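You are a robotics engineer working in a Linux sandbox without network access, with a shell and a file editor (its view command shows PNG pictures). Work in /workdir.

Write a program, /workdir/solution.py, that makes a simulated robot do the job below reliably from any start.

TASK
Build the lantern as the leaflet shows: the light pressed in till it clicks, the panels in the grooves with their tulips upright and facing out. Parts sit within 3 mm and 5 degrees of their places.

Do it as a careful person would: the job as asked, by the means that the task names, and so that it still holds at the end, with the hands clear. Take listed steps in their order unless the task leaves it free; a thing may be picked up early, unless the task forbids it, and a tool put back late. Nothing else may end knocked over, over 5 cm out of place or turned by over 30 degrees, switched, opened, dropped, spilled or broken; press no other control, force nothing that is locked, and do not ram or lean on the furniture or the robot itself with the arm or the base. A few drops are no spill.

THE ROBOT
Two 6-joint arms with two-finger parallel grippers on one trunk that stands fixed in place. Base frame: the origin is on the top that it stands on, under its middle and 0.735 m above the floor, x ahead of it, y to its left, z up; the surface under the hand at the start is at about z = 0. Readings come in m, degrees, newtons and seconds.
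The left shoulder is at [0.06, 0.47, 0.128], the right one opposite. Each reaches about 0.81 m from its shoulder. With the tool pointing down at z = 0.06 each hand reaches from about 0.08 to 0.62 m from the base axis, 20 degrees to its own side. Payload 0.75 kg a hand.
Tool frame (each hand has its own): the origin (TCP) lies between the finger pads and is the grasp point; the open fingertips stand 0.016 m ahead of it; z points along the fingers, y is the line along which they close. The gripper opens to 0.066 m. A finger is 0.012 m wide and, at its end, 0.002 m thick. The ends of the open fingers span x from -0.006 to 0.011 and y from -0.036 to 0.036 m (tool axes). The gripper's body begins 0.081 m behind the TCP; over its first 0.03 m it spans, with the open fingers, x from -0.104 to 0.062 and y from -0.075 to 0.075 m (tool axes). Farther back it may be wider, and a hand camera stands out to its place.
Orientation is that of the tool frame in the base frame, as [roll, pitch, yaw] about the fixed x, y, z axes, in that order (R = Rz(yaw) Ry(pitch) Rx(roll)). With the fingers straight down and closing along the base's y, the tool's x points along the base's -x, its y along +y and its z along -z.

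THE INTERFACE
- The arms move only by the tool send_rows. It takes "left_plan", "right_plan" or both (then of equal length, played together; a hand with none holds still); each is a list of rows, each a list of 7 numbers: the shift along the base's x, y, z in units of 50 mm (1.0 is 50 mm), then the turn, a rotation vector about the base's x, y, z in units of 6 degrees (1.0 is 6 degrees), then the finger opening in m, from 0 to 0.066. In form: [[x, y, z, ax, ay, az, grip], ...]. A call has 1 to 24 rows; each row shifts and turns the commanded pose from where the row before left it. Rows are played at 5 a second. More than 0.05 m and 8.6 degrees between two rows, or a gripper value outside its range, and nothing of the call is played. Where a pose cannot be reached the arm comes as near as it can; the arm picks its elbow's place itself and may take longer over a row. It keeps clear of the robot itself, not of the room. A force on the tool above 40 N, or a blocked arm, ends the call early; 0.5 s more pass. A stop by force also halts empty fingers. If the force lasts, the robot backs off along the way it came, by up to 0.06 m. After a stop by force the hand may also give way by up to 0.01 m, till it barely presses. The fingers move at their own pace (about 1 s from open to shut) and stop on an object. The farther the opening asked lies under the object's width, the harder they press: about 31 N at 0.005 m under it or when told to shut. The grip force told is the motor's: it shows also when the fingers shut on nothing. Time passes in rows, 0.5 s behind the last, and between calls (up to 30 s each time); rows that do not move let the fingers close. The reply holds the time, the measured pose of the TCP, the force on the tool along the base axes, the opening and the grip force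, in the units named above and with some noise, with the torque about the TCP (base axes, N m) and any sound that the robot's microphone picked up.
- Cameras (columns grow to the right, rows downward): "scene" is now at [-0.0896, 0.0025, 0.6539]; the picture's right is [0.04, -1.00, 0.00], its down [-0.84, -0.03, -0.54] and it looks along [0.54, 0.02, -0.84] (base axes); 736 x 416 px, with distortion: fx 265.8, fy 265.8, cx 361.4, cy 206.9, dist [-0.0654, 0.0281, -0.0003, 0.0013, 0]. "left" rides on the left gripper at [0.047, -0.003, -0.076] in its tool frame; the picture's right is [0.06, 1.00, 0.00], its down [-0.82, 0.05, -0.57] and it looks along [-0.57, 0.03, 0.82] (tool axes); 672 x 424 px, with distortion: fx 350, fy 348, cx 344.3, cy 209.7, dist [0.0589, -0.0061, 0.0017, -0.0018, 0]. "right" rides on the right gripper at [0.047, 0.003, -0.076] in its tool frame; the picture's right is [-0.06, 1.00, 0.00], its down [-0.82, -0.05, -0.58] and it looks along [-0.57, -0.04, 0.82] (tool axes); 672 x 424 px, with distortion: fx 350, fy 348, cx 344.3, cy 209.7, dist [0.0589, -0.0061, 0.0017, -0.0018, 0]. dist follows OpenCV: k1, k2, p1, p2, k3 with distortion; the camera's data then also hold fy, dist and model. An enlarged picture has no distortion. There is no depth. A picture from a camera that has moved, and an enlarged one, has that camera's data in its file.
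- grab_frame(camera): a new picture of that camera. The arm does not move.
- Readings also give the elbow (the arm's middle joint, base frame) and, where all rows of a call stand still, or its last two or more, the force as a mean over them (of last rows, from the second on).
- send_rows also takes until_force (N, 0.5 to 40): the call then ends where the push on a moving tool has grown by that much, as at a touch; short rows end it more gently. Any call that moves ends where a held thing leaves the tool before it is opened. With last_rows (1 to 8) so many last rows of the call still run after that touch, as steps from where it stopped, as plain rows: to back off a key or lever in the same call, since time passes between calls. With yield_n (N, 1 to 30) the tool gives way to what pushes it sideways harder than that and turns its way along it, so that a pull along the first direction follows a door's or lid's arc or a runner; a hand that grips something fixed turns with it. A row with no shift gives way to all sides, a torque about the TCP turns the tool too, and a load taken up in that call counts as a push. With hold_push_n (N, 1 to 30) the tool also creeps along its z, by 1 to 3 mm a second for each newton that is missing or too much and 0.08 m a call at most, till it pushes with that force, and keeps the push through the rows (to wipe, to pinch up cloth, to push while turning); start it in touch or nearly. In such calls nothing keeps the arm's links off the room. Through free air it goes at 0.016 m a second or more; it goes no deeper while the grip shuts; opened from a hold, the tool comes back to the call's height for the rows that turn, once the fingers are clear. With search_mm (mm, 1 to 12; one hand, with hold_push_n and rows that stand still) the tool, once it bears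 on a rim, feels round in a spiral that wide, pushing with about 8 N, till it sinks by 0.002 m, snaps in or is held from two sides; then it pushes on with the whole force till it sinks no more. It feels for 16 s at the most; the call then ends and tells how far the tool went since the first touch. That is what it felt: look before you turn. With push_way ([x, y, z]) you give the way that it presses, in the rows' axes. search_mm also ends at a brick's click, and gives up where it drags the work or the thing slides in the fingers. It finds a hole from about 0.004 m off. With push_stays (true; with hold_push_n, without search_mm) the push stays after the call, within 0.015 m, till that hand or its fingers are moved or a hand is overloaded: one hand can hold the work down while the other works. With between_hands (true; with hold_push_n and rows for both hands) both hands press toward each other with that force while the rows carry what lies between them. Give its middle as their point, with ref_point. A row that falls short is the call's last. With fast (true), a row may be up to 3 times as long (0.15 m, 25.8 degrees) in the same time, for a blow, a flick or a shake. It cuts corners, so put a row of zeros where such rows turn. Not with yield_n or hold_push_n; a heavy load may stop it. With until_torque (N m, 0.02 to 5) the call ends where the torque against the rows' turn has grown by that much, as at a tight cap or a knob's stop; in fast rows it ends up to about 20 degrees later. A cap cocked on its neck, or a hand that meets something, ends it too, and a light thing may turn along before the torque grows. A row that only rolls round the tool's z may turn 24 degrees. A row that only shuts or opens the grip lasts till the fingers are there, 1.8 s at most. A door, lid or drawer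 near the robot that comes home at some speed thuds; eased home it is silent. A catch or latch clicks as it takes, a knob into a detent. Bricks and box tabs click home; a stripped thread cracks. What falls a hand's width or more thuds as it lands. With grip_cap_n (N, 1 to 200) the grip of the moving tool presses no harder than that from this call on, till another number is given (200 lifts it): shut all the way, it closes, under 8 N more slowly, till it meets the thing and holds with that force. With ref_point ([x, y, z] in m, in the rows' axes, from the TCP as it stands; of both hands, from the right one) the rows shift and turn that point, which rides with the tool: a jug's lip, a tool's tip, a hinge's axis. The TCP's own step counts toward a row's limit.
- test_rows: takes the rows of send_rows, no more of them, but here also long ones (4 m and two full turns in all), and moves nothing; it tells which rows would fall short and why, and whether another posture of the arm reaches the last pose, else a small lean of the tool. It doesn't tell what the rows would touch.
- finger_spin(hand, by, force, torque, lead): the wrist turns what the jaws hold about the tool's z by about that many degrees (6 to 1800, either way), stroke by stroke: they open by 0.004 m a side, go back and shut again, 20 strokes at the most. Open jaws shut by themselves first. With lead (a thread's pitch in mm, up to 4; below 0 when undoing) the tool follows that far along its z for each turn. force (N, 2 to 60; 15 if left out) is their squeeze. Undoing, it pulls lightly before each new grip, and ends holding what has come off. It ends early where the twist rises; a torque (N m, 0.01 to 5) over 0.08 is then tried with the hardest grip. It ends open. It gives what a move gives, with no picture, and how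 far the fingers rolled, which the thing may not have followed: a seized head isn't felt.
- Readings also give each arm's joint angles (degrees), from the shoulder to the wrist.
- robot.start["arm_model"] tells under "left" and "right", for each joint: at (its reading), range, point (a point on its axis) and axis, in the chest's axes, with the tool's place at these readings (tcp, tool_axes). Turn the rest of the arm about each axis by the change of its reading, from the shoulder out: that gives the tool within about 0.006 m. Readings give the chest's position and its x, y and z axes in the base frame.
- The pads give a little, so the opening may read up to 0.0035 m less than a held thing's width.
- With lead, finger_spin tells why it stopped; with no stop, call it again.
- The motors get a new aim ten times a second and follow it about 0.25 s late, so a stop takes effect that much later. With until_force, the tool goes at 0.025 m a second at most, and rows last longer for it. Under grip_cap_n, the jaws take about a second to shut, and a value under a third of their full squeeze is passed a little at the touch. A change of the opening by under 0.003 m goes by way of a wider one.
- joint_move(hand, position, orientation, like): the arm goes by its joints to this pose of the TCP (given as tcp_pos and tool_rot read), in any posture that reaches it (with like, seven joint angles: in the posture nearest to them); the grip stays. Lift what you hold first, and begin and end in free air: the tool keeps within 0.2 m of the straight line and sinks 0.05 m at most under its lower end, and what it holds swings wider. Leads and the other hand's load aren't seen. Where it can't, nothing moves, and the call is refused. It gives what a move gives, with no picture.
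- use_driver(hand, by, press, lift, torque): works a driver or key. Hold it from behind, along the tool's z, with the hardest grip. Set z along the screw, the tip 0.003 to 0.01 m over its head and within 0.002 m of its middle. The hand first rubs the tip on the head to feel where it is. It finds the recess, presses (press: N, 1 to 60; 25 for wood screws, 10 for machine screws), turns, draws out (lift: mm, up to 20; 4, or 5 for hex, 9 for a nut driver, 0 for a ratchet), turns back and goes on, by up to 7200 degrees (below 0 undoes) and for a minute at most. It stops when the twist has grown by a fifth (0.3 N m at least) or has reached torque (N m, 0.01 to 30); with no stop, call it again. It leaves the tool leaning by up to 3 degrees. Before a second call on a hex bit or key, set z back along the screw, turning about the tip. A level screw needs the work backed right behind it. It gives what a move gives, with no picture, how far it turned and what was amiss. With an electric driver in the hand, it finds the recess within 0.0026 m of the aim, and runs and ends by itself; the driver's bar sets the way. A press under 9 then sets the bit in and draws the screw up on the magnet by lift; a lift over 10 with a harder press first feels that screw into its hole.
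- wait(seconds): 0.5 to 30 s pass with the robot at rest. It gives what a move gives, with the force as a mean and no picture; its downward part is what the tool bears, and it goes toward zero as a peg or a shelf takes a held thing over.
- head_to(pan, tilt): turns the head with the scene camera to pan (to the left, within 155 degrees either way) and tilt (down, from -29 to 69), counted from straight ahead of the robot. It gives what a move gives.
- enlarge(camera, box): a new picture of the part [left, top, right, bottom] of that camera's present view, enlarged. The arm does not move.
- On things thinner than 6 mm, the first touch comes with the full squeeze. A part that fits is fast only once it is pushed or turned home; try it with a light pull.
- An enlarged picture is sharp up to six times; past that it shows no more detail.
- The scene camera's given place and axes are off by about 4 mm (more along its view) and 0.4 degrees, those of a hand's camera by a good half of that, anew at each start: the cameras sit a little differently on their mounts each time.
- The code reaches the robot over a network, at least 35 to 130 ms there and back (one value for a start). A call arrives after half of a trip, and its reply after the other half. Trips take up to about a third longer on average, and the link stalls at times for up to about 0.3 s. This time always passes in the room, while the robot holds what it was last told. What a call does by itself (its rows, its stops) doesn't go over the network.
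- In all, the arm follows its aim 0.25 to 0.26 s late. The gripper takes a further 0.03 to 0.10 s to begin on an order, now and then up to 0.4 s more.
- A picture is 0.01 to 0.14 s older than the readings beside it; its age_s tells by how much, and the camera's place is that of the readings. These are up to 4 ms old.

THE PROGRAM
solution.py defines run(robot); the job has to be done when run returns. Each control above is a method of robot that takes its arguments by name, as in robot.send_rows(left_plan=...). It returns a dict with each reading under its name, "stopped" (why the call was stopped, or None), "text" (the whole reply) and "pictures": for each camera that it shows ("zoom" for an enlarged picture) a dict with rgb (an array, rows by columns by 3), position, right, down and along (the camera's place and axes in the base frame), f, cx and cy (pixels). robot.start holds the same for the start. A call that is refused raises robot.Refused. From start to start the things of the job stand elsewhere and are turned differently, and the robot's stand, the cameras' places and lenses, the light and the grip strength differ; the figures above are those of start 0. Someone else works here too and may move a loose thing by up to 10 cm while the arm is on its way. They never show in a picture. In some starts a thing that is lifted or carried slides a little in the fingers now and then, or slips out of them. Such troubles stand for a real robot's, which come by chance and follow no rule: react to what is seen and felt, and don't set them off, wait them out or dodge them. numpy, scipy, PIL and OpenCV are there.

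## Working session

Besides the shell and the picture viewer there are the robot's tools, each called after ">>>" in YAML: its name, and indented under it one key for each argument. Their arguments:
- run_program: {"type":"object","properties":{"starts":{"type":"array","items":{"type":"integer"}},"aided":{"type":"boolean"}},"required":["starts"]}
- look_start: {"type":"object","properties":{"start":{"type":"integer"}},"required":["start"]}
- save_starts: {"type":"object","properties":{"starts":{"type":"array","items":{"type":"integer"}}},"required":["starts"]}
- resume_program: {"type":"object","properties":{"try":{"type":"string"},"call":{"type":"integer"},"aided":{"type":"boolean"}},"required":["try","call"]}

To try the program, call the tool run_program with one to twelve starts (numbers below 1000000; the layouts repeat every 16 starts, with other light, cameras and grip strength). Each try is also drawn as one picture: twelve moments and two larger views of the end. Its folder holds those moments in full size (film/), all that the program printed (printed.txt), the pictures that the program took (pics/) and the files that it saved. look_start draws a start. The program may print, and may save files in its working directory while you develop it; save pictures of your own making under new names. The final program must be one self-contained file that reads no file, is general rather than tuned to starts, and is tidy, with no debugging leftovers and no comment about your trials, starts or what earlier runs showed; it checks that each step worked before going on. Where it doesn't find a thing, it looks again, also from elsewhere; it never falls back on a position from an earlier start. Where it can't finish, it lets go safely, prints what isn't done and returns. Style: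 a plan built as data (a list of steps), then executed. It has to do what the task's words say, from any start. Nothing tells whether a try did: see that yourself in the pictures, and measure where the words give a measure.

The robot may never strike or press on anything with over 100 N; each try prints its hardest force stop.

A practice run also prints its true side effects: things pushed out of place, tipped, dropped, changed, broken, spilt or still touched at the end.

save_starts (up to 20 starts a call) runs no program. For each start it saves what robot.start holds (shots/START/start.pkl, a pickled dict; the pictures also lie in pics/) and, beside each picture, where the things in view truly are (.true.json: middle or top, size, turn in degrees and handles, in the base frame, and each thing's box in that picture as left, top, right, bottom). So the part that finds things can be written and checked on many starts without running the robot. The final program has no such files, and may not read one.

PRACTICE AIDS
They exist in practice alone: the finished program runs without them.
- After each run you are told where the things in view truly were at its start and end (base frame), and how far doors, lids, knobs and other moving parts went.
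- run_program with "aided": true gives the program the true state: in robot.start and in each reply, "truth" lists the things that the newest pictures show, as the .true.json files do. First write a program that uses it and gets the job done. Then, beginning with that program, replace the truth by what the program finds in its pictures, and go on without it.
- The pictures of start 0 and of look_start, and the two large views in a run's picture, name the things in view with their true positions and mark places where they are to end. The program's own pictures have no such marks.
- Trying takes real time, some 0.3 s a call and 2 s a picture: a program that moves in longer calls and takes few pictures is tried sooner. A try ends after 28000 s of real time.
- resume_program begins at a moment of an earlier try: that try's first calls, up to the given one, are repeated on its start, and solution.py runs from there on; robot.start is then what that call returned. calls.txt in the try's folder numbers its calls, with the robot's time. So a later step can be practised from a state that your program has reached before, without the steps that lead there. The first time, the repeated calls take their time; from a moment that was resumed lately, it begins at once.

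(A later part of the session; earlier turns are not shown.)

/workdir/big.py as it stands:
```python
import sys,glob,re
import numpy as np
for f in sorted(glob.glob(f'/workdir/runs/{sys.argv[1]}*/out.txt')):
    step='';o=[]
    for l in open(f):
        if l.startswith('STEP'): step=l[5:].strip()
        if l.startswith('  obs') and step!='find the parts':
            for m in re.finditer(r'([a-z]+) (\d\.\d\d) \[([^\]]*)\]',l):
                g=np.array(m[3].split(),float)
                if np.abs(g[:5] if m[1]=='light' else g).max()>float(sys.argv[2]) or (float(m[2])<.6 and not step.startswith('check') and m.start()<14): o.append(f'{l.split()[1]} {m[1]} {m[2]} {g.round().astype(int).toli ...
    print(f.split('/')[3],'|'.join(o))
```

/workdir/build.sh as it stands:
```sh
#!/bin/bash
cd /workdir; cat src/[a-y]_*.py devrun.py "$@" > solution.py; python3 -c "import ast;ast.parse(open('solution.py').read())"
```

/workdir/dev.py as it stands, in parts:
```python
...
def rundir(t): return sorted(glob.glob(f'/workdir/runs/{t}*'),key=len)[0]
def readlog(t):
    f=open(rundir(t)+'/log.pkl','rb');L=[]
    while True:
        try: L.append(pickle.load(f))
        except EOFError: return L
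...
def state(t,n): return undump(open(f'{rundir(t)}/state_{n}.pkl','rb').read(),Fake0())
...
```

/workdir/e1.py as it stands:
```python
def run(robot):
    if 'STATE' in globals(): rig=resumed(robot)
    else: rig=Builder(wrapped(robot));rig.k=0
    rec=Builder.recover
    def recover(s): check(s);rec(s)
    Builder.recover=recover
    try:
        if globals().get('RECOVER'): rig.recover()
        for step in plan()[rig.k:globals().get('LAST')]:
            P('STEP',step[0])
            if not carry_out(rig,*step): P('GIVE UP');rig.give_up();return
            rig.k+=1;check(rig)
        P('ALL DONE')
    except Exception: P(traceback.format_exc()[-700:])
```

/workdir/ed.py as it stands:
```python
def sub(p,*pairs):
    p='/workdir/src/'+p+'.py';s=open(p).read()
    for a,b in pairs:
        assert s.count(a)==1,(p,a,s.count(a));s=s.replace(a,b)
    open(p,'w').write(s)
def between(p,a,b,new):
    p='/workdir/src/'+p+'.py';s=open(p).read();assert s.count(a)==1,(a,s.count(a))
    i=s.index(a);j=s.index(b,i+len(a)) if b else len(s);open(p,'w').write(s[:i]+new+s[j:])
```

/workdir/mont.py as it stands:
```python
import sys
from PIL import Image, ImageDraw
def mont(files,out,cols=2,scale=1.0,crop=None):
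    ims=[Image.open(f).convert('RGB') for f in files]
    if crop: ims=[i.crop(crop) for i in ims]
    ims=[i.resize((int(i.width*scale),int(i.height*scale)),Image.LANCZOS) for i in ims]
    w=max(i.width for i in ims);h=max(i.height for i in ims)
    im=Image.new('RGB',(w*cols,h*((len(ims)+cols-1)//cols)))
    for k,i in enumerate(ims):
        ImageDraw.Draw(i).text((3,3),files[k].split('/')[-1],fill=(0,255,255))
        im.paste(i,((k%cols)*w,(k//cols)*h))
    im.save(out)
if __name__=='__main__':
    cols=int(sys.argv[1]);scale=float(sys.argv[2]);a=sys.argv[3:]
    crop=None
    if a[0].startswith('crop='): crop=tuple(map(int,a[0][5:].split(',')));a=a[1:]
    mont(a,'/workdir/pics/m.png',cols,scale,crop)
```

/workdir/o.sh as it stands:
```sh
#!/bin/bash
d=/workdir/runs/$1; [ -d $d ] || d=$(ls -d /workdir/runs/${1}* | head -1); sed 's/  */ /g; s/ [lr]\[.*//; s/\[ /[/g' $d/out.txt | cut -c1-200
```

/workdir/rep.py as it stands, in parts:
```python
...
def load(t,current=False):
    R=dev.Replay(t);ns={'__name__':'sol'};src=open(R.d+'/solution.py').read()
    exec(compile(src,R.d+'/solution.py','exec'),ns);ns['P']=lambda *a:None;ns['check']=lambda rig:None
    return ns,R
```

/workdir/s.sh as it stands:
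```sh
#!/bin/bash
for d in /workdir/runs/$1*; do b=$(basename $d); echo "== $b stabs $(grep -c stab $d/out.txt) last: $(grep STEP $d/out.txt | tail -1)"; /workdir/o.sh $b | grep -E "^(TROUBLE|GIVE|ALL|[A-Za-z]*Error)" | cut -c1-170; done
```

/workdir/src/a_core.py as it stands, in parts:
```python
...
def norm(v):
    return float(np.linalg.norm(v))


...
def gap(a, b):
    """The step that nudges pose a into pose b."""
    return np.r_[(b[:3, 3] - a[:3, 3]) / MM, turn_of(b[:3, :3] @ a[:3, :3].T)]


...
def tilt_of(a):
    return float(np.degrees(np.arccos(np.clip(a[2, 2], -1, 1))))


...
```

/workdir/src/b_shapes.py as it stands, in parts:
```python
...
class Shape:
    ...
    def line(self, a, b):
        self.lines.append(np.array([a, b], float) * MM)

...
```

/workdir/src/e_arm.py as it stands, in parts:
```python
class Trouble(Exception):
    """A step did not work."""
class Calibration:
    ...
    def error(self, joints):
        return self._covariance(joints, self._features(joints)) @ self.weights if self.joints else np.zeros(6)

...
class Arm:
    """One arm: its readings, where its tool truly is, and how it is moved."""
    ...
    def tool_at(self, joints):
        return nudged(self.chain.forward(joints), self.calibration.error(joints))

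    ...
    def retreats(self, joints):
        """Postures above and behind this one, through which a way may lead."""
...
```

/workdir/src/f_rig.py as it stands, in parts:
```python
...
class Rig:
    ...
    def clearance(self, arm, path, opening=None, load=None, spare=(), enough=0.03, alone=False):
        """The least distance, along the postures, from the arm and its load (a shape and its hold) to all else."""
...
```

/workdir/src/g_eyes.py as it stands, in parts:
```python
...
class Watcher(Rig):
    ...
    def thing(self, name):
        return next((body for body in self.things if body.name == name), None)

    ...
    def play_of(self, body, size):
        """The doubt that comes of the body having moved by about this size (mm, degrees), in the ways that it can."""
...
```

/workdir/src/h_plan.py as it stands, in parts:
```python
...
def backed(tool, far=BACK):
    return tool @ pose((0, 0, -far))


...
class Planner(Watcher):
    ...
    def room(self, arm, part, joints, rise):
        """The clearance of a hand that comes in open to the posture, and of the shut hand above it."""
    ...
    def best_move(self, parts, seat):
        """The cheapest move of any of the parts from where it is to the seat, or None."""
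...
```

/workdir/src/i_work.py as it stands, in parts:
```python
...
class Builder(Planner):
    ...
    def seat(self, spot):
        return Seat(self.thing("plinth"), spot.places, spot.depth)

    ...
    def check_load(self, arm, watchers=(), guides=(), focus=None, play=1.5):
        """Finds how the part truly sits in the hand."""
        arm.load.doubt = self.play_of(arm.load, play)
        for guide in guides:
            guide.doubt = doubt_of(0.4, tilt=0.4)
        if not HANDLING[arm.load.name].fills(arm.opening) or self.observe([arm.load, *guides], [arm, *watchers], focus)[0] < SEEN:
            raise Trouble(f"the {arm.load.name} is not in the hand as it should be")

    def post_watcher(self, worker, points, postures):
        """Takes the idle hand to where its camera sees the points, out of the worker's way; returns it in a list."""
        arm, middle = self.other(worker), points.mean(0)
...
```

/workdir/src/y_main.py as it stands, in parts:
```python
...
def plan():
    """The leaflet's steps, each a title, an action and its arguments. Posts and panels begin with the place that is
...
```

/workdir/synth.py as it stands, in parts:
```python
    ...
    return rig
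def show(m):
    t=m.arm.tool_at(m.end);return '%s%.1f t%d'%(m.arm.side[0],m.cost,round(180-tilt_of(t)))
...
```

```bash
cd /workdir && ./o.sh 023_start58 | grep -B4 -A2 -E "obs (187|537|509) " | cut -c1-190; ./o.sh 021_start38 | grep -B3 -A7 -E "obs (314) " | cut -c1-170
```

```text
 obs 173 post 0.89 [0. 0.1 0. 0.1 0.1 0.2]
 trim 175 [1.3 -0.3 1.2] -> [-0.1 0.3 0.3] [-0. 0.1 -0.3] 1
 obs 180 post 0.88 [0. -0.4 0.3 -0.1 -0.8 -0.2]
 obs 184 plinth 0.85 [-0.1 -0.2 -0. -0. 0. 0.1] 0.1s
 obs 187 post 0.88 [-1.2 -0. -5.5 -0.6 0.5 -0.1]
 trim 188 [1. 0.3 -1. ] -> [-0.3 0.6 -1.1] [0.2 0.2 -0.3] 1
 obs 192 post 0.88 [0.4 0.2 -0.2 0. 0.1 0.2]
--
 obs 491 plinth 0.78 [-0. 0.3 -0. -0. -0. 0. ] 0.2s
 obs 495 frame 0.88 [-0.3 -0.2 0.1 -0. 0.1 -0.2] post 0.78 [0. -0. -0.2 0.1 0.1 0.1] post 0.87 [0.1 0.1 -0.1 -0. -0.1 0.1] post 0.79 [-0. -0.1 -0. 0.1 0.1 -0. ] post 0.78 [0.1 -0.4 -0.1 -0.1
 trim 496 [0.1 -0.9 -1. ] -> [-0.8 0.4 -1. ] [0.2 0.2 -0.1] 5
 obs 505 frame 0.89 [-0.1 0.1 0.2 0. -0.1 0. ] post 0.75 [-0. 0.1 0. -0. -0.1 0.1] post 0.87 [0.1 -0. -0.1 -0. 0. 0.1] post 0.65 [0.1 0. 0.1 -0.1 0.1 0.1] post 0.77 [-0. -0.2 0. -0. 0.1 -0.2
 obs 509 frame 0.86 [0.3 -0.5 -0.9 0.2 0.4 0.1] post 0.72 [0.2 -0.2 0.4 0.3 0.3 0.1] post 0.89 [0. -0.2 0.3 0.2 0.3 0.1] post 0.57 [-1.2 2.2 3.4 -0.4 -0. -0.9] post 0.85 [0.2 -0.2 -0.2 0.3 0
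 stab [0.7 -1.9 -8.2 0.6 0.5 -0.8] [-3.2 9.4 -3.2]
 push -1.0 [0.1 -0.3 0.9 -0.2 -0.1 -0. ] [7.5 -15.9 3.3]
--
 obs 523 lid 0.89 [0.3 -0.3 -0.3 -0.1 -0.1 -0. ]
 trim 525 [0.1 -0.4 -0.7] -> [0.1 -0.4 -0.7] [-0.2 -0.1 -0. ] 0
 obs 529 lid 0.83 [-0.1 -0.7 -0.4 0. -0.1 0.1]
 obs 533 plinth 0.88 [-0.3 -0.1 -0. -0. 0. 0.1] 0.2s
 obs 537 lid 0.85 [0.2 0.2 -5.3 -0.4 -0.2 -2.3] frame 0.90 [0.1 -0. -0.2 -0. -0.1 0.1]
 trim 538 [0.5 -0.3 -2.8] -> [-0. -0.6 -1.5] [0.3 0.2 -0. ] 2
 obs 544 lid 0.85 [-0.1 0.1 -0. -0.1 0.1 -0. ] frame 0.87 [0.1 -0. -0.1 -0. -0. -0. ]
 obs 300 panel 0.79 [-0.4 -1.5 0.2 -0.3 0.1 -0.4] post 0.85 [-0.2 -0.2 -0.1 -0.1 0. -0. ] post 0.82 [0. 0.2 0. 0.1 0.1 -0. ]
 trim 301 [-0.1 1.4 -2.5] -> [-0.4 -0.4 1. ] [-0.3 0.2 -0. ] 4
 obs 309 panel 0.78 [-0.2 -0.2 0.5 -0.1 -0.1 0. ] post 0.86 [0.1 0.4 -0.1 0.1 -0. 0.2] post 0.82 [0.1 0. -0. 0.1 -0. -0.1]
 obs 314 panel 0.72 [0.1 6.6 -3.3 3.3 -0. -0. ] post 0.86 [-0. 0.1 0.2 0. -0.1 0.1] post 0.86 [0.4 0. 0.1 -3.7 0.4 -0.1]
 stab [1.3 9.4 9.6 5. -0.7 0.4] [-1.2 -2.6 9. ]
 trim 315 [0.3 -1.1 2.4] -> [0.5 0.9 -0.3] [0.2 -0. -0. ] 5
 obs 324 panel 0.74 [0.1 2.4 0.1 1.4 0. 0. ] post 0.85 [-0. 0. -0.1 0. 0. 0.1] post 0.84 [-0.4 -0.1 0.2 3.7 -0.5 0.5]
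 obs 328 panel 0.76 [-0. 0.6 0. 0.2 -0.1 0.1] post 0.85 [0.1 -0.2 0.1 0.9 -0. -0.1] post 0.84 [0.1 -0. -0.1 -0. -0. -0. ]
 stab [-0.2 -2.2 -9.2 -0.4 0.3 0. ] [-7.4 -10.1 -4.1]
 push 95.82 [-1. 0.6 95.8 -0.3 0. -0.1] [9.6 12.5 5. ]
 push 70.76 [0.1 -0.4 71.9 -0.1 0.1 -0.2] [8.3 11.7 2.9]
```

```bash
cd /workdir && python3 - <<'E'
from ed import *
sub('i_work',('''        arm.load.doubt = self.play_of(arm.load, play)
''','''        before, arm.load.doubt = arm.load.where, self.play_of(arm.load, play)
'''),
('''            raise Trouble(f"the {arm.load.name} is not in the hand as it should be")
''','''            raise Trouble(f"the {arm.load.name} is not in the hand as it should be")
        if norm(gap(before, arm.load.where)[3:]) > 12:
            raise Trouble(f"the {arm.load.name} has turned in the fingers")
'''))
E
sed -i 's/^def show(m)/Arm.permits=lambda s,q:True\ndef show(m)/' synth.py; (python3 synth.py 0 1 5 8 > o1.txt 2>&1 & python3 synth.py 6 12 14 15 7 > o2.txt 2>&1; wait); cat o1.txt o2.txt; ./build.sh e1.py
```

```text
0 li r2.1 t0|po l2.0 t50|po l1.8 t45|po r1.8 t50|po l2.0 t50|pa r2.7 t30|pa r2.0 t20|pa r0.9 t0|pa r1.1 t0|fr l3.7 t20|li r0.6 t0 13s
1 li r4.8 t15|po l2.1 t50|po l2.0 t40|po l1.6 t45|po l2.4 t30|pa r1.9 t20|pa l2.4 t30|pa r1.9 t20|pa r1.1 t10|pa r1.2 t0|fr l1.8 t0|li r0.6 t0 33s
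5 li r3.2 t8|po l2.0 t50|po l1.8 t45|po r1.8 t50|po l2.0 t50|pa r2.7 t30|pa r2.0 t20|pa r0.9 t0|pa r1.1 t0|fr l3.7 t20|li r0.6 t0 23s
8 li r2.7 t0|po l1.4 t50|po l2.1 t40|po l1.4 t50|po l1.4 t50|pa r3.7 t40|pa l2.3 t30|pa r3.7 t40|pa r2.1 t30|pa r3.3 t30|fr l1.8 t0|li r1.7 t15 15s
6 li r2.3 t0|po l1.4 t50|po l2.1 t40|po l1.4 t50|po l1.4 t50|pa r3.7 t40|pa l2.3 t30|pa r3.7 t40|pa r2.1 t30|pa r3.5 t20|fr l1.8 t0|li r1.7 t15 14s
12 li r2.5 t0|po l1.9 t50|po l2.0 t45|po r1.6 t50|po l1.9 t45|pa r2.6 t30|pa l3.3 t40|pa r2.6 t30|pa r1.5 t10|pa r1.8 t10|fr l2.1 t0|li r1.4 t15 20s
14 li r1.8 t0|po l2.0 t50|po l1.8 t45|po r1.8 t50|po l2.0 t50|pa r2.7 t30|pa r2.0 t20|pa r0.9 t0|pa r1.1 t0|fr l3.7 t20|li r0.7 t0 9s
15 li r3.2 t8|po l1.4 t50|po l2.1 t40|po l1.4 t50|po l1.4 t50|pa r3.7 t40|pa l2.3 t30|pa r3.7 t40|pa r2.1 t30|pa r3.3 t20|fr l1.8 t0|li r1.8 t15 23s
7 li r1.6 t0|po l2.0 t50|po l1.8 t45|po r1.8 t50|po l2.0 t50|pa r2.7 t30|pa r2.0 t20|pa r0.9 t0|pa r1.1 t0|fr l3.7 t20|li r0.6 t0 8s
```

>>> run_program:
  starts: [65,81,59,60,61,66,64,67]

```text
start 65: the program ran to its end; ended at 371 s after 314 calls; force stops 0; side effects: none; picture: runs/025_start65/film.png
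truly, at the start (base frame, m): lantern plinth middle [0.216, -0.025, 0.014], turned -90.0 degrees; grooved post middle [0.161, 0.351, 0.089], turned 0.0 degrees; tulip panel middle [0.164, -0.245, 0.073], turned -90.0 degrees; grooved post middle [0.161, 0.287, 0.089], turned 0.0 degrees; tulip panel middle [0.234, -0.245, 0.073], turned -90.0 degrees; grooved post middle [0.161, 0.223, 0.089], turned -180.0 degrees; tulip panel middle [0.304, -0.245, 0.073], turned -90.0 degrees; grooved post middle [0.161, 0.159, 0.089], turned -90.0 degrees; tulip panel middle [0.374, -0.245, 0.073], turned -90.0 degrees; top frame middle [0.311, 0.255, 0.026], turned -90.0 degrees; lantern lid middle [0.338, -0.457, 0.025], turned 66.0 degrees; puck light middle [0.149, -0.358, 0.023], turned 121.0 degrees; post board middle [0.266, 0.255, 0.013], turned -90.0 degrees; lantern leaflet middle [0.526, 0.065, 0.133], turned -91.0 degrees; panel board middle [0.266, -0.305, 0.013], turned -90.0 degrees
truly, at the end (base frame, m): lantern plinth middle [0.216, -0.025, 0.014], turned -90.0 degrees; grooved post middle [0.161, 0.351, 0.089], turned 0.0 degrees; tulip panel middle [0.164, -0.245, 0.073], turned -90.0 degrees; grooved post middle [0.161, 0.287, 0.089], turned 0.0 degrees; tulip panel middle [0.234, -0.245, 0.073], turned -90.0 degrees; grooved post middle [0.161, 0.223, 0.089], turned -180.0 degrees; tulip panel middle [0.304, -0.245, 0.073], turned -90.0 degrees; grooved post middle [0.161, 0.159, 0.089], turned -90.0 degrees; tulip panel middle [0.374, -0.245, 0.073], turned -90.0 degrees; top frame middle [0.311, 0.255, 0.026], turned -90.0 degrees; lantern lid middle [0.338, -0.457, 0.025], turned 66.0 degrees; puck light middle [0.149, -0.358, 0.023], turned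 121.0 degrees; panel board middle [0.266, -0.305, 0.013], turned -90.0 degrees; post board middle [0.266, 0.255, 0.013], turned -90.0 degrees
lay the light in its recess: the right arm has no free way
lay the light in its recess: the right arm has no free way
lay the light in its recess: the right arm has no free way
lay the light in its recess: the right arm has no free way
lay the light in its recess: the right arm has no free way
lay the light in its recess: the right arm has no free way

start 81: the program ran to its end; ended at 924 s after 598 calls; force stops 0; side effects: none; picture: runs/025_start81/film.png
truly, at the start (base frame, m): lantern plinth middle [0.216, -0.025, 0.014], turned -90.0 degrees; grooved post middle [0.161, 0.351, 0.089], turned 0.0 degrees; tulip panel middle [0.164, -0.245, 0.073], turned -90.0 degrees; grooved post middle [0.161, 0.287, 0.089], turned 0.0 degrees; tulip panel middle [0.234, -0.245, 0.073], turned -90.0 degrees; grooved post middle [0.161, 0.223, 0.089], turned -180.0 degrees; tulip panel middle [0.304, -0.245, 0.073], turned -90.0 degrees; grooved post middle [0.161, 0.159, 0.089], turned -90.0 degrees; tulip panel middle [0.374, -0.245, 0.073], turned -90.0 degrees; top frame middle [0.311, 0.255, 0.026], turned -90.0 degrees; lantern lid middle [0.338, -0.457, 0.025], turned 66.0 degrees; puck light middle [0.149, -0.358, 0.023], turned 121.0 degrees; post board middle [0.266, 0.255, 0.013], turned -90.0 degrees; lantern leaflet middle [0.526, 0.065, 0.133], turned -91.0 degrees; panel board middle [0.266, -0.305, 0.013], turned -90.0 degrees
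truly, at the end (base frame, m): lantern plinth middle [0.216, -0.025, 0.014], turned -90.0 degrees; grooved post middle [0.271, 0.03, 0.092], turned -179.0 degrees; tulip panel middle [0.161, -0.024, 0.092], turned -90.0 degrees; grooved post middle [0.271, -0.08, 0.092], turned 90.0 degrees; grooved post middle [0.161, 0.03, 0.092], turned -90.0 degrees; grooved post middle [0.161, -0.08, 0.092], turned 0.0 degrees; tulip panel middle [0.216, 0.03, 0.092], turned -180.0 degrees; top frame middle [0.216, -0.025, 0.163], turned 0.0 degrees; lantern lid middle [0.216, -0.024, 0.178], turned 180.0 degrees; panel board middle [0.266, -0.305, 0.013], turned -90.0 degrees; post board middle [0.266, 0.255, 0.013], turned -90.0 degrees

start 59: the program ran to its end; ended at 830 s after 542 calls; force stops 0; side effects: none; picture: runs/025_start59/film.png
truly, at the start (base frame, m): lantern plinth middle [0.316, -0.075, 0.014], turned -90.0 degrees; grooved post middle [0.261, 0.301, 0.089], turned 0.0 degrees; tulip panel middle [0.264, -0.295, 0.073], turned -90.0 degrees; grooved post middle [0.261, 0.237, 0.089], turned 0.0 degrees; tulip panel middle [0.334, -0.295, 0.073], turned -90.0 degrees; grooved post middle [0.261, 0.173, 0.089], turned 180.0 degrees; tulip panel middle [0.404, -0.295, 0.073], turned -90.0 degrees; grooved post middle [0.261, 0.109, 0.089], turned -90.0 degrees; tulip panel middle [0.474, -0.295, 0.073], turned -90.0 degrees; top frame middle [0.411, 0.205, 0.026], turned -90.0 degrees; lantern lid middle [0.427, -0.516, 0.024], turned -115.0 degrees; puck light middle [0.164, -0.238, 0.014], turned -85.0 degrees; post board middle [0.366, 0.205, 0.013], turned -90.0 degrees; panel board middle [0.366, -0.355, 0.013],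 turned -90.0 degrees; lantern leaflet middle [0.629, -0.069, 0.133], turned -90.0 degrees
truly, at the end (base frame, m): lantern plinth middle [0.316, -0.075, 0.014], turned -90.0 degrees; grooved post middle [0.371, -0.13, 0.092], turned 90.0 degrees; tulip panel middle [0.317, -0.019, 0.092], turned 180.0 degrees; grooved post middle [0.261, -0.13, 0.092], turned 0.0 degrees; tulip panel middle [0.261, -0.075, 0.092], turned -90.0 degrees; grooved post middle [0.371, -0.02, 0.092], turned 180.0 degrees; grooved post middle [0.261, -0.02, 0.092], turned -90.0 degrees; tulip panel middle [0.316, -0.13, 0.092], turned 0.0 degrees; top frame middle [0.317, -0.075, 0.163], turned -90.0 degrees; lantern lid middle [0.317, -0.075, 0.178], turned 0.0 degrees; panel board middle [0.366, -0.355, 0.013], turned -90.0 degrees; post board middle [0.366, 0.205, 0.013], turned -90.0 degrees

start 60: the program ran to its end; ended at 921 s after 593 calls; force stops 0; side effects: none; picture: runs/025_start60/film.png
truly, at the start (base frame, m): lantern plinth middle [0.316, -0.025, 0.014], turned -90.0 degrees; grooved post middle [0.261, 0.351, 0.089], turned 0.0 degrees; tulip panel middle [0.26, -0.259, 0.073], turned -88.0 degrees; grooved post middle [0.261, 0.287, 0.089], turned 0.0 degrees; tulip panel middle [0.33, -0.256, 0.073], turned -88.0 degrees; grooved post middle [0.261, 0.223, 0.089], turned -180.0 degrees; tulip panel middle [0.4, -0.254, 0.073], turned -88.0 degrees; grooved post middle [0.261, 0.159, 0.089], turned -90.0 degrees; tulip panel middle [0.47, -0.251, 0.073], turned -88.0 degrees; top frame middle [0.411, 0.255, 0.026], turned -90.0 degrees; lantern lid middle [0.472, -0.401, 0.027], turned 134.0 degrees; puck light middle [0.214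, -0.401, 0.021], turned -131.0 degrees; post board middle [0.366, 0.255, 0.013], turned -90.0 degrees; panel board middle [0.364, -0.315, 0.013], turned -88.0 degrees; lantern leaflet middle [0.632, -0.05, 0.133], turned -91.0 degrees
truly, at the end (base frame, m): lantern plinth middle [0.316, -0.024, 0.014], turned -90.0 degrees; grooved post middle [0.371, -0.079, 0.092], turned 90.0 degrees; tulip panel middle [0.261, -0.024, 0.092], turned -90.0 degrees; grooved post middle [0.261, -0.079, 0.092], turned 0.0 degrees; grooved post middle [0.261, 0.031, 0.092], turned -90.0 degrees; tulip panel middle [0.317, 0.031, 0.092], turned -180.0 degrees; grooved post middle [0.371, 0.031, 0.092], turned -180.0 degrees; tulip panel middle [0.317, -0.08, 0.092], turned 0.0 degrees; top frame middle [0.317, -0.024, 0.163], turned 0.0 degrees; lantern lid middle [0.317, -0.024, 0.178], turned -180.0 degrees; panel board middle [0.364, -0.315, 0.013], turned -88.0 degrees; post board middle [0.366, 0.255, 0.013], turned -90.0 degrees

start 61: the program ran to its end; ended at 858 s after 564 calls; force stops 0; side effects: none; picture: runs/025_start61/film.png
truly, at the start (base frame, m): lantern plinth middle [0.316, -0.075, 0.014], turned -90.0 degrees; grooved post middle [0.261, 0.301, 0.089], turned 0.0 degrees; tulip panel middle [0.273, -0.305, 0.073], turned -92.0 degrees; grooved post middle [0.261, 0.237, 0.089], turned 0.0 degrees; tulip panel middle [0.343, -0.308, 0.073], turned -92.0 degrees; grooved post middle [0.261, 0.173, 0.089], turned -180.0 degrees; tulip panel middle [0.412, -0.31, 0.073], turned -92.0 degrees; grooved post middle [0.261, 0.109, 0.089], turned -90.0 degrees; tulip panel middle [0.482, -0.312, 0.073], turned -92.0 degrees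; top frame middle [0.411, 0.205, 0.026], turned -90.0 degrees; lantern lid middle [0.448, -0.499, 0.027], turned 137.0 degrees; puck light middle [0.169, -0.2, 0.014], turned -26.0 degrees; post board middle [0.366, 0.205, 0.013], turned -90.0 degrees; panel board middle [0.373, -0.369, 0.013], turned -92.0 degrees; lantern leaflet middle [0.634, -0.075, 0.133], turned -90.0 degrees
truly, at the end (base frame, m): lantern plinth middle [0.316, -0.074, 0.014], turned -90.0 degrees; grooved post middle [0.372, -0.129, 0.092], turned 90.0 degrees; tulip panel middle [0.316, -0.019, 0.092], turned 180.0 degrees; grooved post middle [0.262, -0.129, 0.092], turned 0.0 degrees; tulip panel middle [0.262, -0.074, 0.092], turned -90.0 degrees; grooved post middle [0.372, -0.019, 0.092], turned -180.0 degrees; grooved post middle [0.262, -0.019, 0.092], turned -90.0 degrees; tulip panel middle [0.316, -0.13, 0.092], turned 0.0 degrees; top frame middle [0.317, -0.074, 0.163], turned -90.0 degrees; lantern lid middle [0.317, -0.073, 0.178], turned -180.0 degrees; panel board middle [0.373, -0.369, 0.013], turned -92.0 degrees; post board middle [0.366, 0.205, 0.013], turned -90.0 degrees

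start 66: the program ran to its end; ended at 894 s after 612 calls; force stops 0; side effects: none; picture: runs/025_start66/film.png
truly, at the start (base frame, m): lantern plinth middle [0.316, -0.075, 0.014], turned -90.0 degrees; grooved post middle [0.261, 0.301, 0.089], turned 0.0 degrees; tulip panel middle [0.264, -0.295, 0.073], turned -90.0 degrees; grooved post middle [0.261, 0.237, 0.089], turned 0.0 degrees; tulip panel middle [0.334, -0.295, 0.073], turned -90.0 degrees; grooved post middle [0.261, 0.173, 0.089], turned -180.0 degrees; tulip panel middle [0.404, -0.295, 0.073], turned -90.0 degrees; grooved post middle [0.261, 0.109, 0.089], turned -90.0 degrees; tulip panel middle [0.474, -0.295, 0.073], turned -90.0 degrees; top frame middle [0.411, 0.205, 0.026], turned -90.0 degrees; lantern lid middle [0.3, -0.497, 0.026], turned 12.0 degrees; puck light middle [0.445, -0.531, 0.014], turned -11.0 degrees; post board middle [0.366, 0.205, 0.013], turned -90.0 degrees; panel board middle [0.366, -0.355, 0.013], turned -90.0 degrees; lantern leaflet middle [0.632, -0.072, 0.133], turned -91.0 degrees
truly, at the end (base frame, m): lantern plinth middle [0.316, -0.075, 0.014], turned -90.0 degrees; grooved post middle [0.371, -0.13, 0.092], turned 90.0 degrees; tulip panel middle [0.261, -0.074, 0.092], turned -90.0 degrees; grooved post middle [0.261, -0.13, 0.092], turned 0.0 degrees; tulip panel middle [0.316, -0.02, 0.092], turned -180.0 degrees; grooved post middle [0.371, -0.02, 0.092], turned 180.0 degrees; grooved post middle [0.261, -0.02, 0.092], turned -90.0 degrees; tulip panel middle [0.316, -0.129, 0.092], turned 0.0 degrees; top frame middle [0.316, -0.074, 0.163], turned -90.0 degrees; lantern lid middle [0.317, -0.074, 0.178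], turned 90.0 degrees; panel board middle [0.366, -0.355, 0.013], turned -90.0 degrees; post board middle [0.366, 0.205, 0.013], turned -90.0 degrees
lay the light in its recess: the right arm was stopped: stopped in row 9 (right hand): the held thing left the tool; the commanded pose is now the measured one
put the lid on: the lid is no longer where it was

start 64: the program ran to its end; ended at 893 s after 631 calls; force stops 0; side effects: none; picture: runs/025_start64/film.png
truly, at the start (base frame, m): lantern plinth middle [0.316, -0.075, 0.014], turned -90.0 degrees; grooved post middle [0.261, 0.301, 0.089], turned 0.0 degrees; tulip panel middle [0.264, -0.295, 0.073], turned -90.0 degrees; grooved post middle [0.261, 0.237, 0.089], turned 0.0 degrees; tulip panel middle [0.334, -0.295, 0.073], turned -90.0 degrees; grooved post middle [0.261, 0.173, 0.089], turned -180.0 degrees; tulip panel middle [0.404, -0.295, 0.073], turned -90.0 degrees; grooved post middle [0.261, 0.109, 0.089], turned -90.0 degrees; tulip panel middle [0.474, -0.295, 0.073], turned -90.0 degrees; top frame middle [0.411, 0.205, 0.026], turned -90.0 degrees; lantern lid middle [0.515, -0.477, 0.027], turned -18.0 degrees; puck light middle [0.235, -0.401, 0.023], turned 140.0 degrees; post board middle [0.366, 0.205, 0.013], turned -90.0 degrees; panel board middle [0.366, -0.355, 0.013], turned -90.0 degrees; lantern leaflet middle [0.629, -0.024, 0.133], turned -89.0 degrees
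truly, at the end (base frame, m): lantern plinth middle [0.316, -0.075, 0.014], turned -90.0 degrees; grooved post middle [0.371, -0.13, 0.092], turned 90.0 degrees; tulip panel middle [0.316, -0.02, 0.092], turned 180.0 degrees; grooved post middle [0.261, -0.13, 0.092], turned 0.0 degrees; tulip panel middle [0.261, -0.075, 0.092], turned -90.0 degrees; grooved post middle [0.261, -0.02, 0.092], turned -90.0 degrees; grooved post middle [0.371, -0.02, 0.092], turned -180.0 degrees; top frame middle [0.316, -0.075, 0.163], turned -90.0 degrees; lantern lid middle [0.316, -0.076, 0.178], turned 90.0 degrees; panel board middle [0.366, -0.355, 0.013], turned -90.0 degrees; post board middle [0.366, 0.205, 0.013], turned -90.0 degrees
put the lid on: the right arm was stopped: stopped in row 10 (right hand): the held thing left the tool; the commanded pose is now the measured one

start 67: the program ran to its end; ended at 856 s after 550 calls; force stops 0; side effects: none; picture: runs/025_start67/film.png
truly, at the start (base frame, m): lantern plinth middle [0.316, -0.075, 0.014], turned -90.0 degrees; grooved post middle [0.261, 0.301, 0.089], turned 0.0 degrees; tulip panel middle [0.262, -0.307, 0.073], turned -94.0 degrees; grooved post middle [0.261, 0.237, 0.089], turned 0.0 degrees; tulip panel middle [0.332, -0.312, 0.073], turned -94.0 degrees; grooved post middle [0.261, 0.173, 0.089], turned 180.0 degrees; tulip panel middle [0.402, -0.317, 0.073], turned -94.0 degrees; grooved post middle [0.261, 0.109, 0.089], turned -90.0 degrees; tulip panel middle [0.471, -0.322, 0.073], turned -94.0 degrees; top frame middle [0.411, 0.205, 0.026], turned -90.0 degrees; lantern lid middle [0.495, -0.472, 0.027], turned -132.0 degrees; puck light middle [0.307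, -0.455, 0.023], turned 41.0 degrees; post board middle [0.366, 0.205, 0.013], turned -90.0 degrees; panel board middle [0.359, -0.374, 0.013], turned -94.0 degrees; lantern leaflet middle [0.632, -0.057, 0.133], turned -89.0 degrees
truly, at the end (base frame, m): lantern plinth middle [0.316, -0.075, 0.014], turned -90.0 degrees; grooved post middle [0.371, -0.13, 0.092], turned 90.0 degrees; tulip panel middle [0.261, -0.076, 0.092], turned -90.0 degrees; grooved post middle [0.261, -0.13, 0.092], turned 0.0 degrees; tulip panel middle [0.316, -0.02, 0.092], turned 180.0 degrees; grooved post middle [0.371, -0.02, 0.092], turned 180.0 degrees; grooved post middle [0.261, -0.02, 0.092], turned -90.0 degrees; tulip panel middle [0.316, -0.13, 0.092], turned 0.0 degrees; top frame middle [0.316, -0.075, 0.163], turned -90.0 degrees; lantern lid middle [0.316, -0.075, 0.178], turned -90.0 degrees; panel board middle [0.359, -0.374, 0.013], turned -94.0 degrees; post board middle [0.366, 0.205, 0.013], turned -90.0 degrees
```

```bash
cd /workdir; ./s.sh 025 | cut -c1-130; python3 big.py 025 3.5 | cut -c1-500
```

```text
== 025_start59 stabs 13 last: STEP check the lantern
ALL DONE
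== 025_start60 stabs 13 last: STEP check the lantern
ALL DONE
== 025_start61 stabs 13 last: STEP check the lantern
ALL DONE
== 025_start64 stabs 16 last: STEP check the lantern
TROUBLE 579 put the lid on the right arm was stopped: stopped in row 10 (right hand): the held thing left the tool; the commanded 
ALL DONE
== 025_start65 stabs 0 last: STEP lay the light in its recess
TROUBLE 56 lay the light in its recess the right arm has no free way
TROUBLE 107 lay the light in its recess the right arm has no free way
TROUBLE 152 lay the light in its recess the right arm has no free way
TROUBLE 201 lay the light in its recess the right arm has no free way
TROUBLE 256 lay the light in its recess the right arm has no free way
TROUBLE 314 lay the light in its recess the right arm has no free way
GIVE UP
== 025_start66 stabs 14 last: STEP check the lantern
TROUBLE 58 lay the light in its recess the right arm was stopped: stopped in row 9 (right hand): the held thing left the tool; the
TROUBLE 551 put the lid on the lid is no longer where it was
ALL DONE
== 025_start67 stabs 12 last: STEP check the lantern
ALL DONE
== 025_start81 stabs 12 last: STEP check the lantern
ALL DONE
025_start59 
025_start60 
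025_start61 
025_start64 232 post 0.63 [-12 0 -4 2 12 0]|240 post 0.57 [-2 -3 0 -7 -3 2]|251 post 0.84 [2 2 -11 1 1 -1]|322 panel 0.64 [-4 1 0 2 3 -2]|552 post 0.70 [1 5 1 1 0 -1]|593 lid 0.87 [-4 3 4 0 0 0]
025_start65 
025_start66 78 light 0.74 [4 -5 -5 0 -1 0]|82 light 0.75 [6 -6 -6 -1 -1 0]|531 post 0.70 [-2 4 -2 1 0 -2]|551 lid 0.17 [0 0 0 0 0 0]|556 lid 0.31 [0 0 0 0 0 0]|560 lid 0.16 [0 0 0 0 0 0]|564 lid 0.91 [2 -4 -4 0 0 0]
025_start67 278 panel 0.74 [3 -1 -4 -1 -1 -1]
025_start81 542 post 0.80 [0 -14 1 -5 0 -4]
```

```bash
cd /workdir && cp -r src old/src_025
./o.sh 025_start64 | sed -n '/obs 21[0-9]/,/obs 26[0-9]/p' | cut -c1-100;  ./o.sh 025_start66 | sed -n '/TROUBLE 58/,/take/p' | cut -c1-80 | grep -v -E "post|panel 0"; python3 - <<'E'
from dev import *
for t,k in (('025_start64',579),('025_start66',58)):
    L=readlog(t)
    for j in range(k-5,k+2):
        n,kw,r=L[j]
        if 'right_tcp_pos' in r: print(t,j,len(kw.get('right_plan',[])),r['t'],r['right_tcp_pos'],r['right_opening'],[l for l in r['text'].splitlines() if l.startswith('heard')])
for t,n in (('025_start64',None),('025_start66',None)):
    for f in sorted(glob.glob(rundir(t)+'/state_*'),key=lambda f:int(f.split('_')[-1][:-4]))[-1:]:
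        rig=state(t,f.split('_')[-1][:-4]);print([(m.part.name,(m.origin.places[0][:3,3]*1e3).round().tolist(),round(tilt_of(m.origin.places[0]))) for m in rig.tried if m.part.name in('lid','light')])
E
```

```text
 obs 210 post 0.89 [0. -0.1 -0.5 0.3 -0.1 0. ]
 stab [0.3 0.3 -5.6 -0.1 0.1 0.1] [-1.4 -3.5 2.3]
 push -1.0 [0.2 0.2 0.6 0. 0. 0. ] [1. 0.7 4.6]
 obs 217 post 0.91 [0. 0.2 0.9 -0.1 0.1 -0.1]
 DONE [0.1 0.4 0.8 -0.1 0.1 -0.1] heard: snap
state 217 315 MB
STEP stand the near left post
take post left 1.92 [40. 30. 87. 28. 105. 36.] [60. 17. 108. 67. 26. 92.]
 obs 222 post 0.93 [0.1 0.1 0.4 0.1 -0.1 0.3]
 trim 224 [0.3 -1.3 0. ] -> [-0.3 -0.1 -0.3] [-0. 0. 0.1] 4
 obs 232 post 0.63 [-12.1 0.1 -4.2 2.1 11.7 -0.4]
 obs 236 plinth 0.83 [-0. 0.1 0. -0. -0. 0. ] 0.2s
 obs 240 post 0.57 [-1.6 -2.6 -0.4 -7. -2.8 1.7]
 trim 241 [0.4 -2.1 5.7] -> [0.4 -1.8 5.5] [-0.3 -0.4 0.1] 5
 obs 251 post 0.84 [1.6 1.5 -11. 0.6 0.6 -1.3]
 trim 252 [1.5 1.8 -2.3] -> [-0.4 0.1 -1.3] [-0.1 0.1 -0.2] 1
 obs 258 post 0.83 [-0.2 -0.2 -0.1 0. 0.1 -0. ]
 obs 263 post 0.83 [0.3 1.1 0.1 0.7 -0.1 -0.1]
TROUBLE 58 lay the light in its recess the right arm was stopped: stopped in row
state 58 354 MB
 obs 62 plinth 0.89 [-0.1 -0.1 0. -0. -0. -0.1] 0.2s
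 obs 64 panel board 0.69 [0. -0. -0. 0. 0. -0.] 0.5s
 obs 73 frame 0.94 [-0.1 -0. 0.2 -0. 0. -0. ] 0.3s
 obs 74 lid 0.90 [0.2 -0.2 -0.2 -0.1 0. -0. ] 0.2s
 obs 78 light 0.74 [4.4 -4.6 -4.8 -0.1 -1.1 0. ] 0.3s
 obs 82 light 0.75 [5.7 -5.5 -6. -0.8 -0.6 -0. ]
take light right 1.5 [-11. 23. 98. -0. 57. 17.] [58. 28. 85. -0. 65. -4.]
025_start64 574 3 819.8 [0.5218, -0.4759, 0.0447] 0.0415 []
025_start64 575 2 821.1 [0.5218, -0.4758, 0.0447] 0.021 []
025_start64 576 9 823.5 [0.5233, -0.4756, 0.0699] 0.021 []
025_start64 579 24 826.9 [0.5122, -0.3307, 0.1494] 0.0 []
025_start64 580 2 828.4 [0.5121, -0.3321, 0.1456] 0.0423 []
025_start66 53 3 118.5 [0.4475, -0.5339, 0.0258] 0.066 []
025_start66 54 2 119.9 [0.4474, -0.5343, 0.0258] 0.0486 []
025_start66 55 9 122.3 [0.4479, -0.5344, 0.0522] 0.0486 []
025_start66 58 24 127.5 [0.529, -0.5448, 0.2239] 0.0 []
025_start66 59 2 129.3 [0.5279, -0.5453, 0.2204] 0.066 []
[('light', [236.0, -399.0, 10.0], 0), ('lid', [514.0, -474.0, 17.0], 10), ('lid', [531.0, -419.0, 15.0], 8)]
[('light', [449.0, -535.0, 2.0], 0), ('light', [491.0, -553.0, 1.0], 0), ('lid', [305.0, -499.0, 16.0], 10), ('lid', [362.0, -561.0, 8.0], 0)]
```

```bash
cd /workdir && python3 mont.py 1 0.8 runs/025_start64/o232.jpg
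```

```text
(no output)
```

View /workdir/pics/m.png

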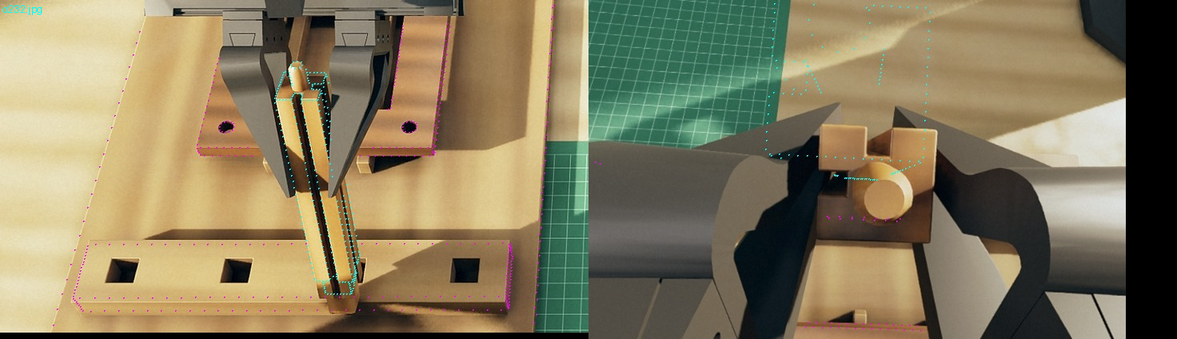

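```bash
cd /workdir && grep take runs/025_start65/out.txt runs/025_start81/out.txt | grep light | cut -c1-140; cat > t20.py <<'E'
from dev import *
rig=state('025_start65',56);m=rig.move;a=m.arm
g=a.line(m.start,backed(a.tool_at(m.start)))[-1];print(g,rig.clearance(a,[g]),a.calibration.error(g),m.part.where[:3,3]*1e3)
def leg(a_,b):
    n=int((np.abs(b-a_)/Arm.STRIDE).max())+1;return [round(rig.clearance(a,[q])*1e3) for q in np.linspace(a_,b,n+1)[1:]]
for q in a.retreats(g): print(q.round(),leg(g,q))
fx=rig.fixtures;rig.fixtures=[]
for q in a.retreats(g)[:2]: print(q.round(),leg(g,q))
E
python3 t20.py
```

```text
runs/025_start65/out.txt:take light right 6.83 [ 62. -17. 150.  -7.  61. 155.] [ 68.  21.  98.   8.  47. -27.]
runs/025_start65/out.txt:take light right 7.83 [ 62. -17. 150.  -7.  61. 155.] [ 68.  21.  98.   8.  47. -27.]
runs/025_start65/out.txt:take light right 8.83 [ 62. -17. 150.  -7.  61. 155.] [ 68.  21.  98.   8.  47. -27.]
runs/025_start65/out.txt:take light right 9.83 [ 62. -17. 150.  -7.  61. 155.] [ 68.  21.  98.   8.  47. -27.]
runs/025_start65/out.txt:take light right 10.83 [ 62. -17. 150.  -7.  61. 155.] [ 68.  21.  98.   8.  47. -27.]
runs/025_start65/out.txt:take light right 11.83 [ 62. -17. 150.  -7.  61. 155.] [ 68.  21.  98.   8.  47. -27.]
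runs/025_start81/out.txt:take light right 7.39 [ 61. -18. 150.  -7.  61. 155.] [ 68.  20.  98.   8.  48. -27.]
[ 62.89 -21.78 144.21  -6.5   70.87 154.65] 0.005275353138396445 [ 0.16  1.49 -0.21 -0.65 -0.56 -1.  ] [ 147.97 -353.83   10.21]
[ 63. -27. 138.  -6.  83. 153.] [7, -1, -8]
[ 68. -46. 148.  -5.  92. 158.] [3, -9, -21, -32, -44, -55, -66, -76, -86]
[ 65. -27. 126.  -6.  95. 154.] [11, 7, 3, -2, -6, -10]
[ 63. -30. 128.  -6.  96. 152.] [9, 3, -4, -10, -16, -22]
[ 68. -48. 137.  -5. 104. 157.] [2, -10, -23, -35, -47, -59, -70, -80, -90]
[ 65. -28. 115.  -6. 106. 153.] [13, 10, 7, 4, 1, -2, -5, -7, -10, -13]
[ 63. -31. 115.  -6. 109. 150.] [12, 8, 4, 0, -4, -8, -12, -15, -19, -23]
[ 68. -46. 123.  -5. 117. 155.] [5, -6, -17, -27, -37, -47, -57, -67, -76, -84]
[ 65. -26. 100.  -7. 119. 151.] [12, 13, 12, 10, 9, 8, 7, 5, 4, 3, 2, 0, -1, -2, -4]
[ 63. -27.  96.  -7. 124. 148.] [12, 12, 11, 10, 8, 7, 5, 4, 2, 1, -1, -2, -4, -5, -7, -8]
[ 63. -32. 144.  -7.  71. 155.] [4, -7, -17, -28]
[ 63. -32. 126.  -7.  71. 155.] [9, 3, -4, -10, -16, -22, -28]
[ 63. -44. 144.  -7.  71. 155.] [3, -9, -21, -32, -43, -53, -63, -73]
[ 63. -44. 126.  -7.  71. 155.] [3, -9, -21, -32, -43, -53, -63, -73]
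[ 63. -57. 144.  -7.  71. 155.] [2, -10, -23, -35, -46, -57, -68, -78, -87, -96, -104, -112]
[ 63. -57. 126.  -7.  71. 155.] [2, -10, -23, -35, -46, -57, -68, -78, -87, -96, -104, -112]
[ 63. -27. 138.  -6.  83. 153.] [15, 27, 30]
[ 68. -46. 148.  -5.  92. 158.] [12, 20, 28, 30, 30, 30, 30, 30, 30]
```

```bash
cd /workdir && cat > t21.py <<'E'
from dev import *
for t in ('025_start65','025_start81'):
  n=min(int(f.split('_')[-1][:-4]) for f in glob.glob(rundir(t)+'/state_*'))
  rig=state(t,n);a=rig.arms[1];part=rig.thing('light');L=readlog(t);ans=[]
  for nm,kw,r in L[n+1:]:
    if nm!='test_rows':break
    ans.append(r['text'])
  print(t,part.where[:3,3]*1e3,[b.shape.solids[0,0,0] for b in rig.fixtures if b.name=='wall'])
  def permits(s,q):
    x=ans.pop(0);fx,th=rig.fixtures,rig.things;o=[]
    for nm in('wall','foot'): rig.fixtures,rig.things=[b for b in fx if b.name==nm],[];o.append(rig.room(s,part,q,.028))
    rig.fixtures,rig.things=[],th;o.append(rig.room(s,part,q,.028));rig.fixtures=fx
    print(q.round(),(np.array(o)*1e3).round(1),x[29:120]);return 'short' not in x
  Arm.permits=permits;rig.best_move([part],rig.seat(plan()[1][3]))
E
python3 t21.py
```

```text
025_start65 [ 147.97 -353.83   10.21] [np.float64(0.6300000000000001), np.float64(0.6440000000000001)]
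[ 63. -18. 151.  -9.  60. 150.] [ 9.7 12.   7.5] row 7 (row 7: the arm would meet the robot's body; short by 0.022 m and 0.0 degrees; no cle
[ 31. -22. 154.  16.  56.  50.] [12.   5.2  7.9] row 7 (row 7: the arm would meet the robot's body; short by 0.066 m and 0.0 degrees; no cle
[  33.  -23.  155.   16.   57. -128.] [12.   5.7  5.4] row 7 (row 7: the arm would meet the robot's body; short by 0.064 m and 0.0 degrees; no cle
[  32.  -25.  156.   17.   56. -122.] [12.   5.2  8.1] row 7 (row 7: the arm would meet the robot's body; short by 0.065 m and 0.0 degrees; no cle
[ 30. -24. 156.  17.  55.  56.] [12.   5.   7.9] row 7 (row 7: the arm would meet the robot's body; short by 0.066 m and 0.0 degrees; no cle
[ 33. -21. 153.  15.  57.  45.] [12.   5.   4.9] row 7 (row 7: the arm would meet the robot's body; short by 0.064 m and 0.0 degrees; no cle
[ 26. -16. 151.  19.  61.  36.] [12.   5.   7.1] row 7 (row 7: the arm would meet the robot's body; short by 0.065 m and 0.0 degrees; no cle
[  28.  -17.  152.   20.   61. -143.] [12.   5.2  5.2] row 7 (row 7: the arm would meet the robot's body; short by 0.065 m and 0.0 degrees; no cle
[ 29. -14. 150.  18.  62.  32.] [12.   5.1  4.9] row 7 (row 7: the arm would meet the robot's body; short by 0.064 m and 0.0 degrees; no cle
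[ 62. -17. 150.  -7.  61. 155.] [12.  11.1  3.7] 
025_start81 [ 148.52 -357.91    9.87] [np.float64(0.6460000000000001), np.float64(0.6460000000000001)]
[ 63. -19. 151.  -9.  60. 150.] [12.  10.4  7.8] row 7 (row 7: the arm would meet the robot's body; short by 0.027 m and 0.0 degrees; no cle
[ 48. -23. 153.   4.  57. -68.] [12.   7.2  6.6] row 7 (row 7: the arm would meet the robot's body; short by 0.051 m and 0.0 degrees; no cle
[ 46. -24. 153.   4.  57. 110.] [12.   6.9  6.6] row 7 (row 7: the arm would meet the robot's body; short by 0.056 m and 0.0 degrees; no cle
[ 45. -24. 154.   5.  56. 116.] [12.   9.   6.6] row 7 (row 7: the arm would meet the robot's body; short by 0.044 m and 0.0 degrees; no cle
[ 49. -23. 152.   3.  57. -74.] [12.   5.8  6.6] row 7 (row 7: the arm would meet the robot's body; short by 0.058 m and 0.0 degrees; no cle
[ 47. -24. 153.   3.  57. 104.] [12.   5.5  6.6] row 7 (row 7: the arm would meet the robot's body; short by 0.06 m and 0.0 degrees; no clea
[ 50. -23. 152.   2.  57. -79.] [12.   5.   6.6] row 7 (row 7: the arm would meet the robot's body; short by 0.056 m and 0.0 degrees; no cle
[ 65. -20. 152. -10.  59. 145.] [12.   7.4  3.9] row 7 (row 7: the arm would meet the robot's body; short by 0.045 m and 0.0 degrees; no cle
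[ 48. -23. 153.   2.  57.  98.] [12.   4.9  6.6] row 7 (row 7: the arm would meet the robot's body; short by 0.06 m and 0.0 degrees; no clea
[ 49. -23. 153.   1.  57.  92.] [12.   4.7  6.6] row 7 (row 7: the arm would meet the robot's body; short by 0.06 m and 0.0 degrees; no clea
[ 52. -22. 152.   2.  57. -85.] [12.   4.7  4.5] row 7 (row 7: the arm would meet the robot's body; short by 0.058 m and 0.0 degrees; no cle
[ 61. -18. 150.  -7.  61. 155.] [12.   7.7  3.2] 
```

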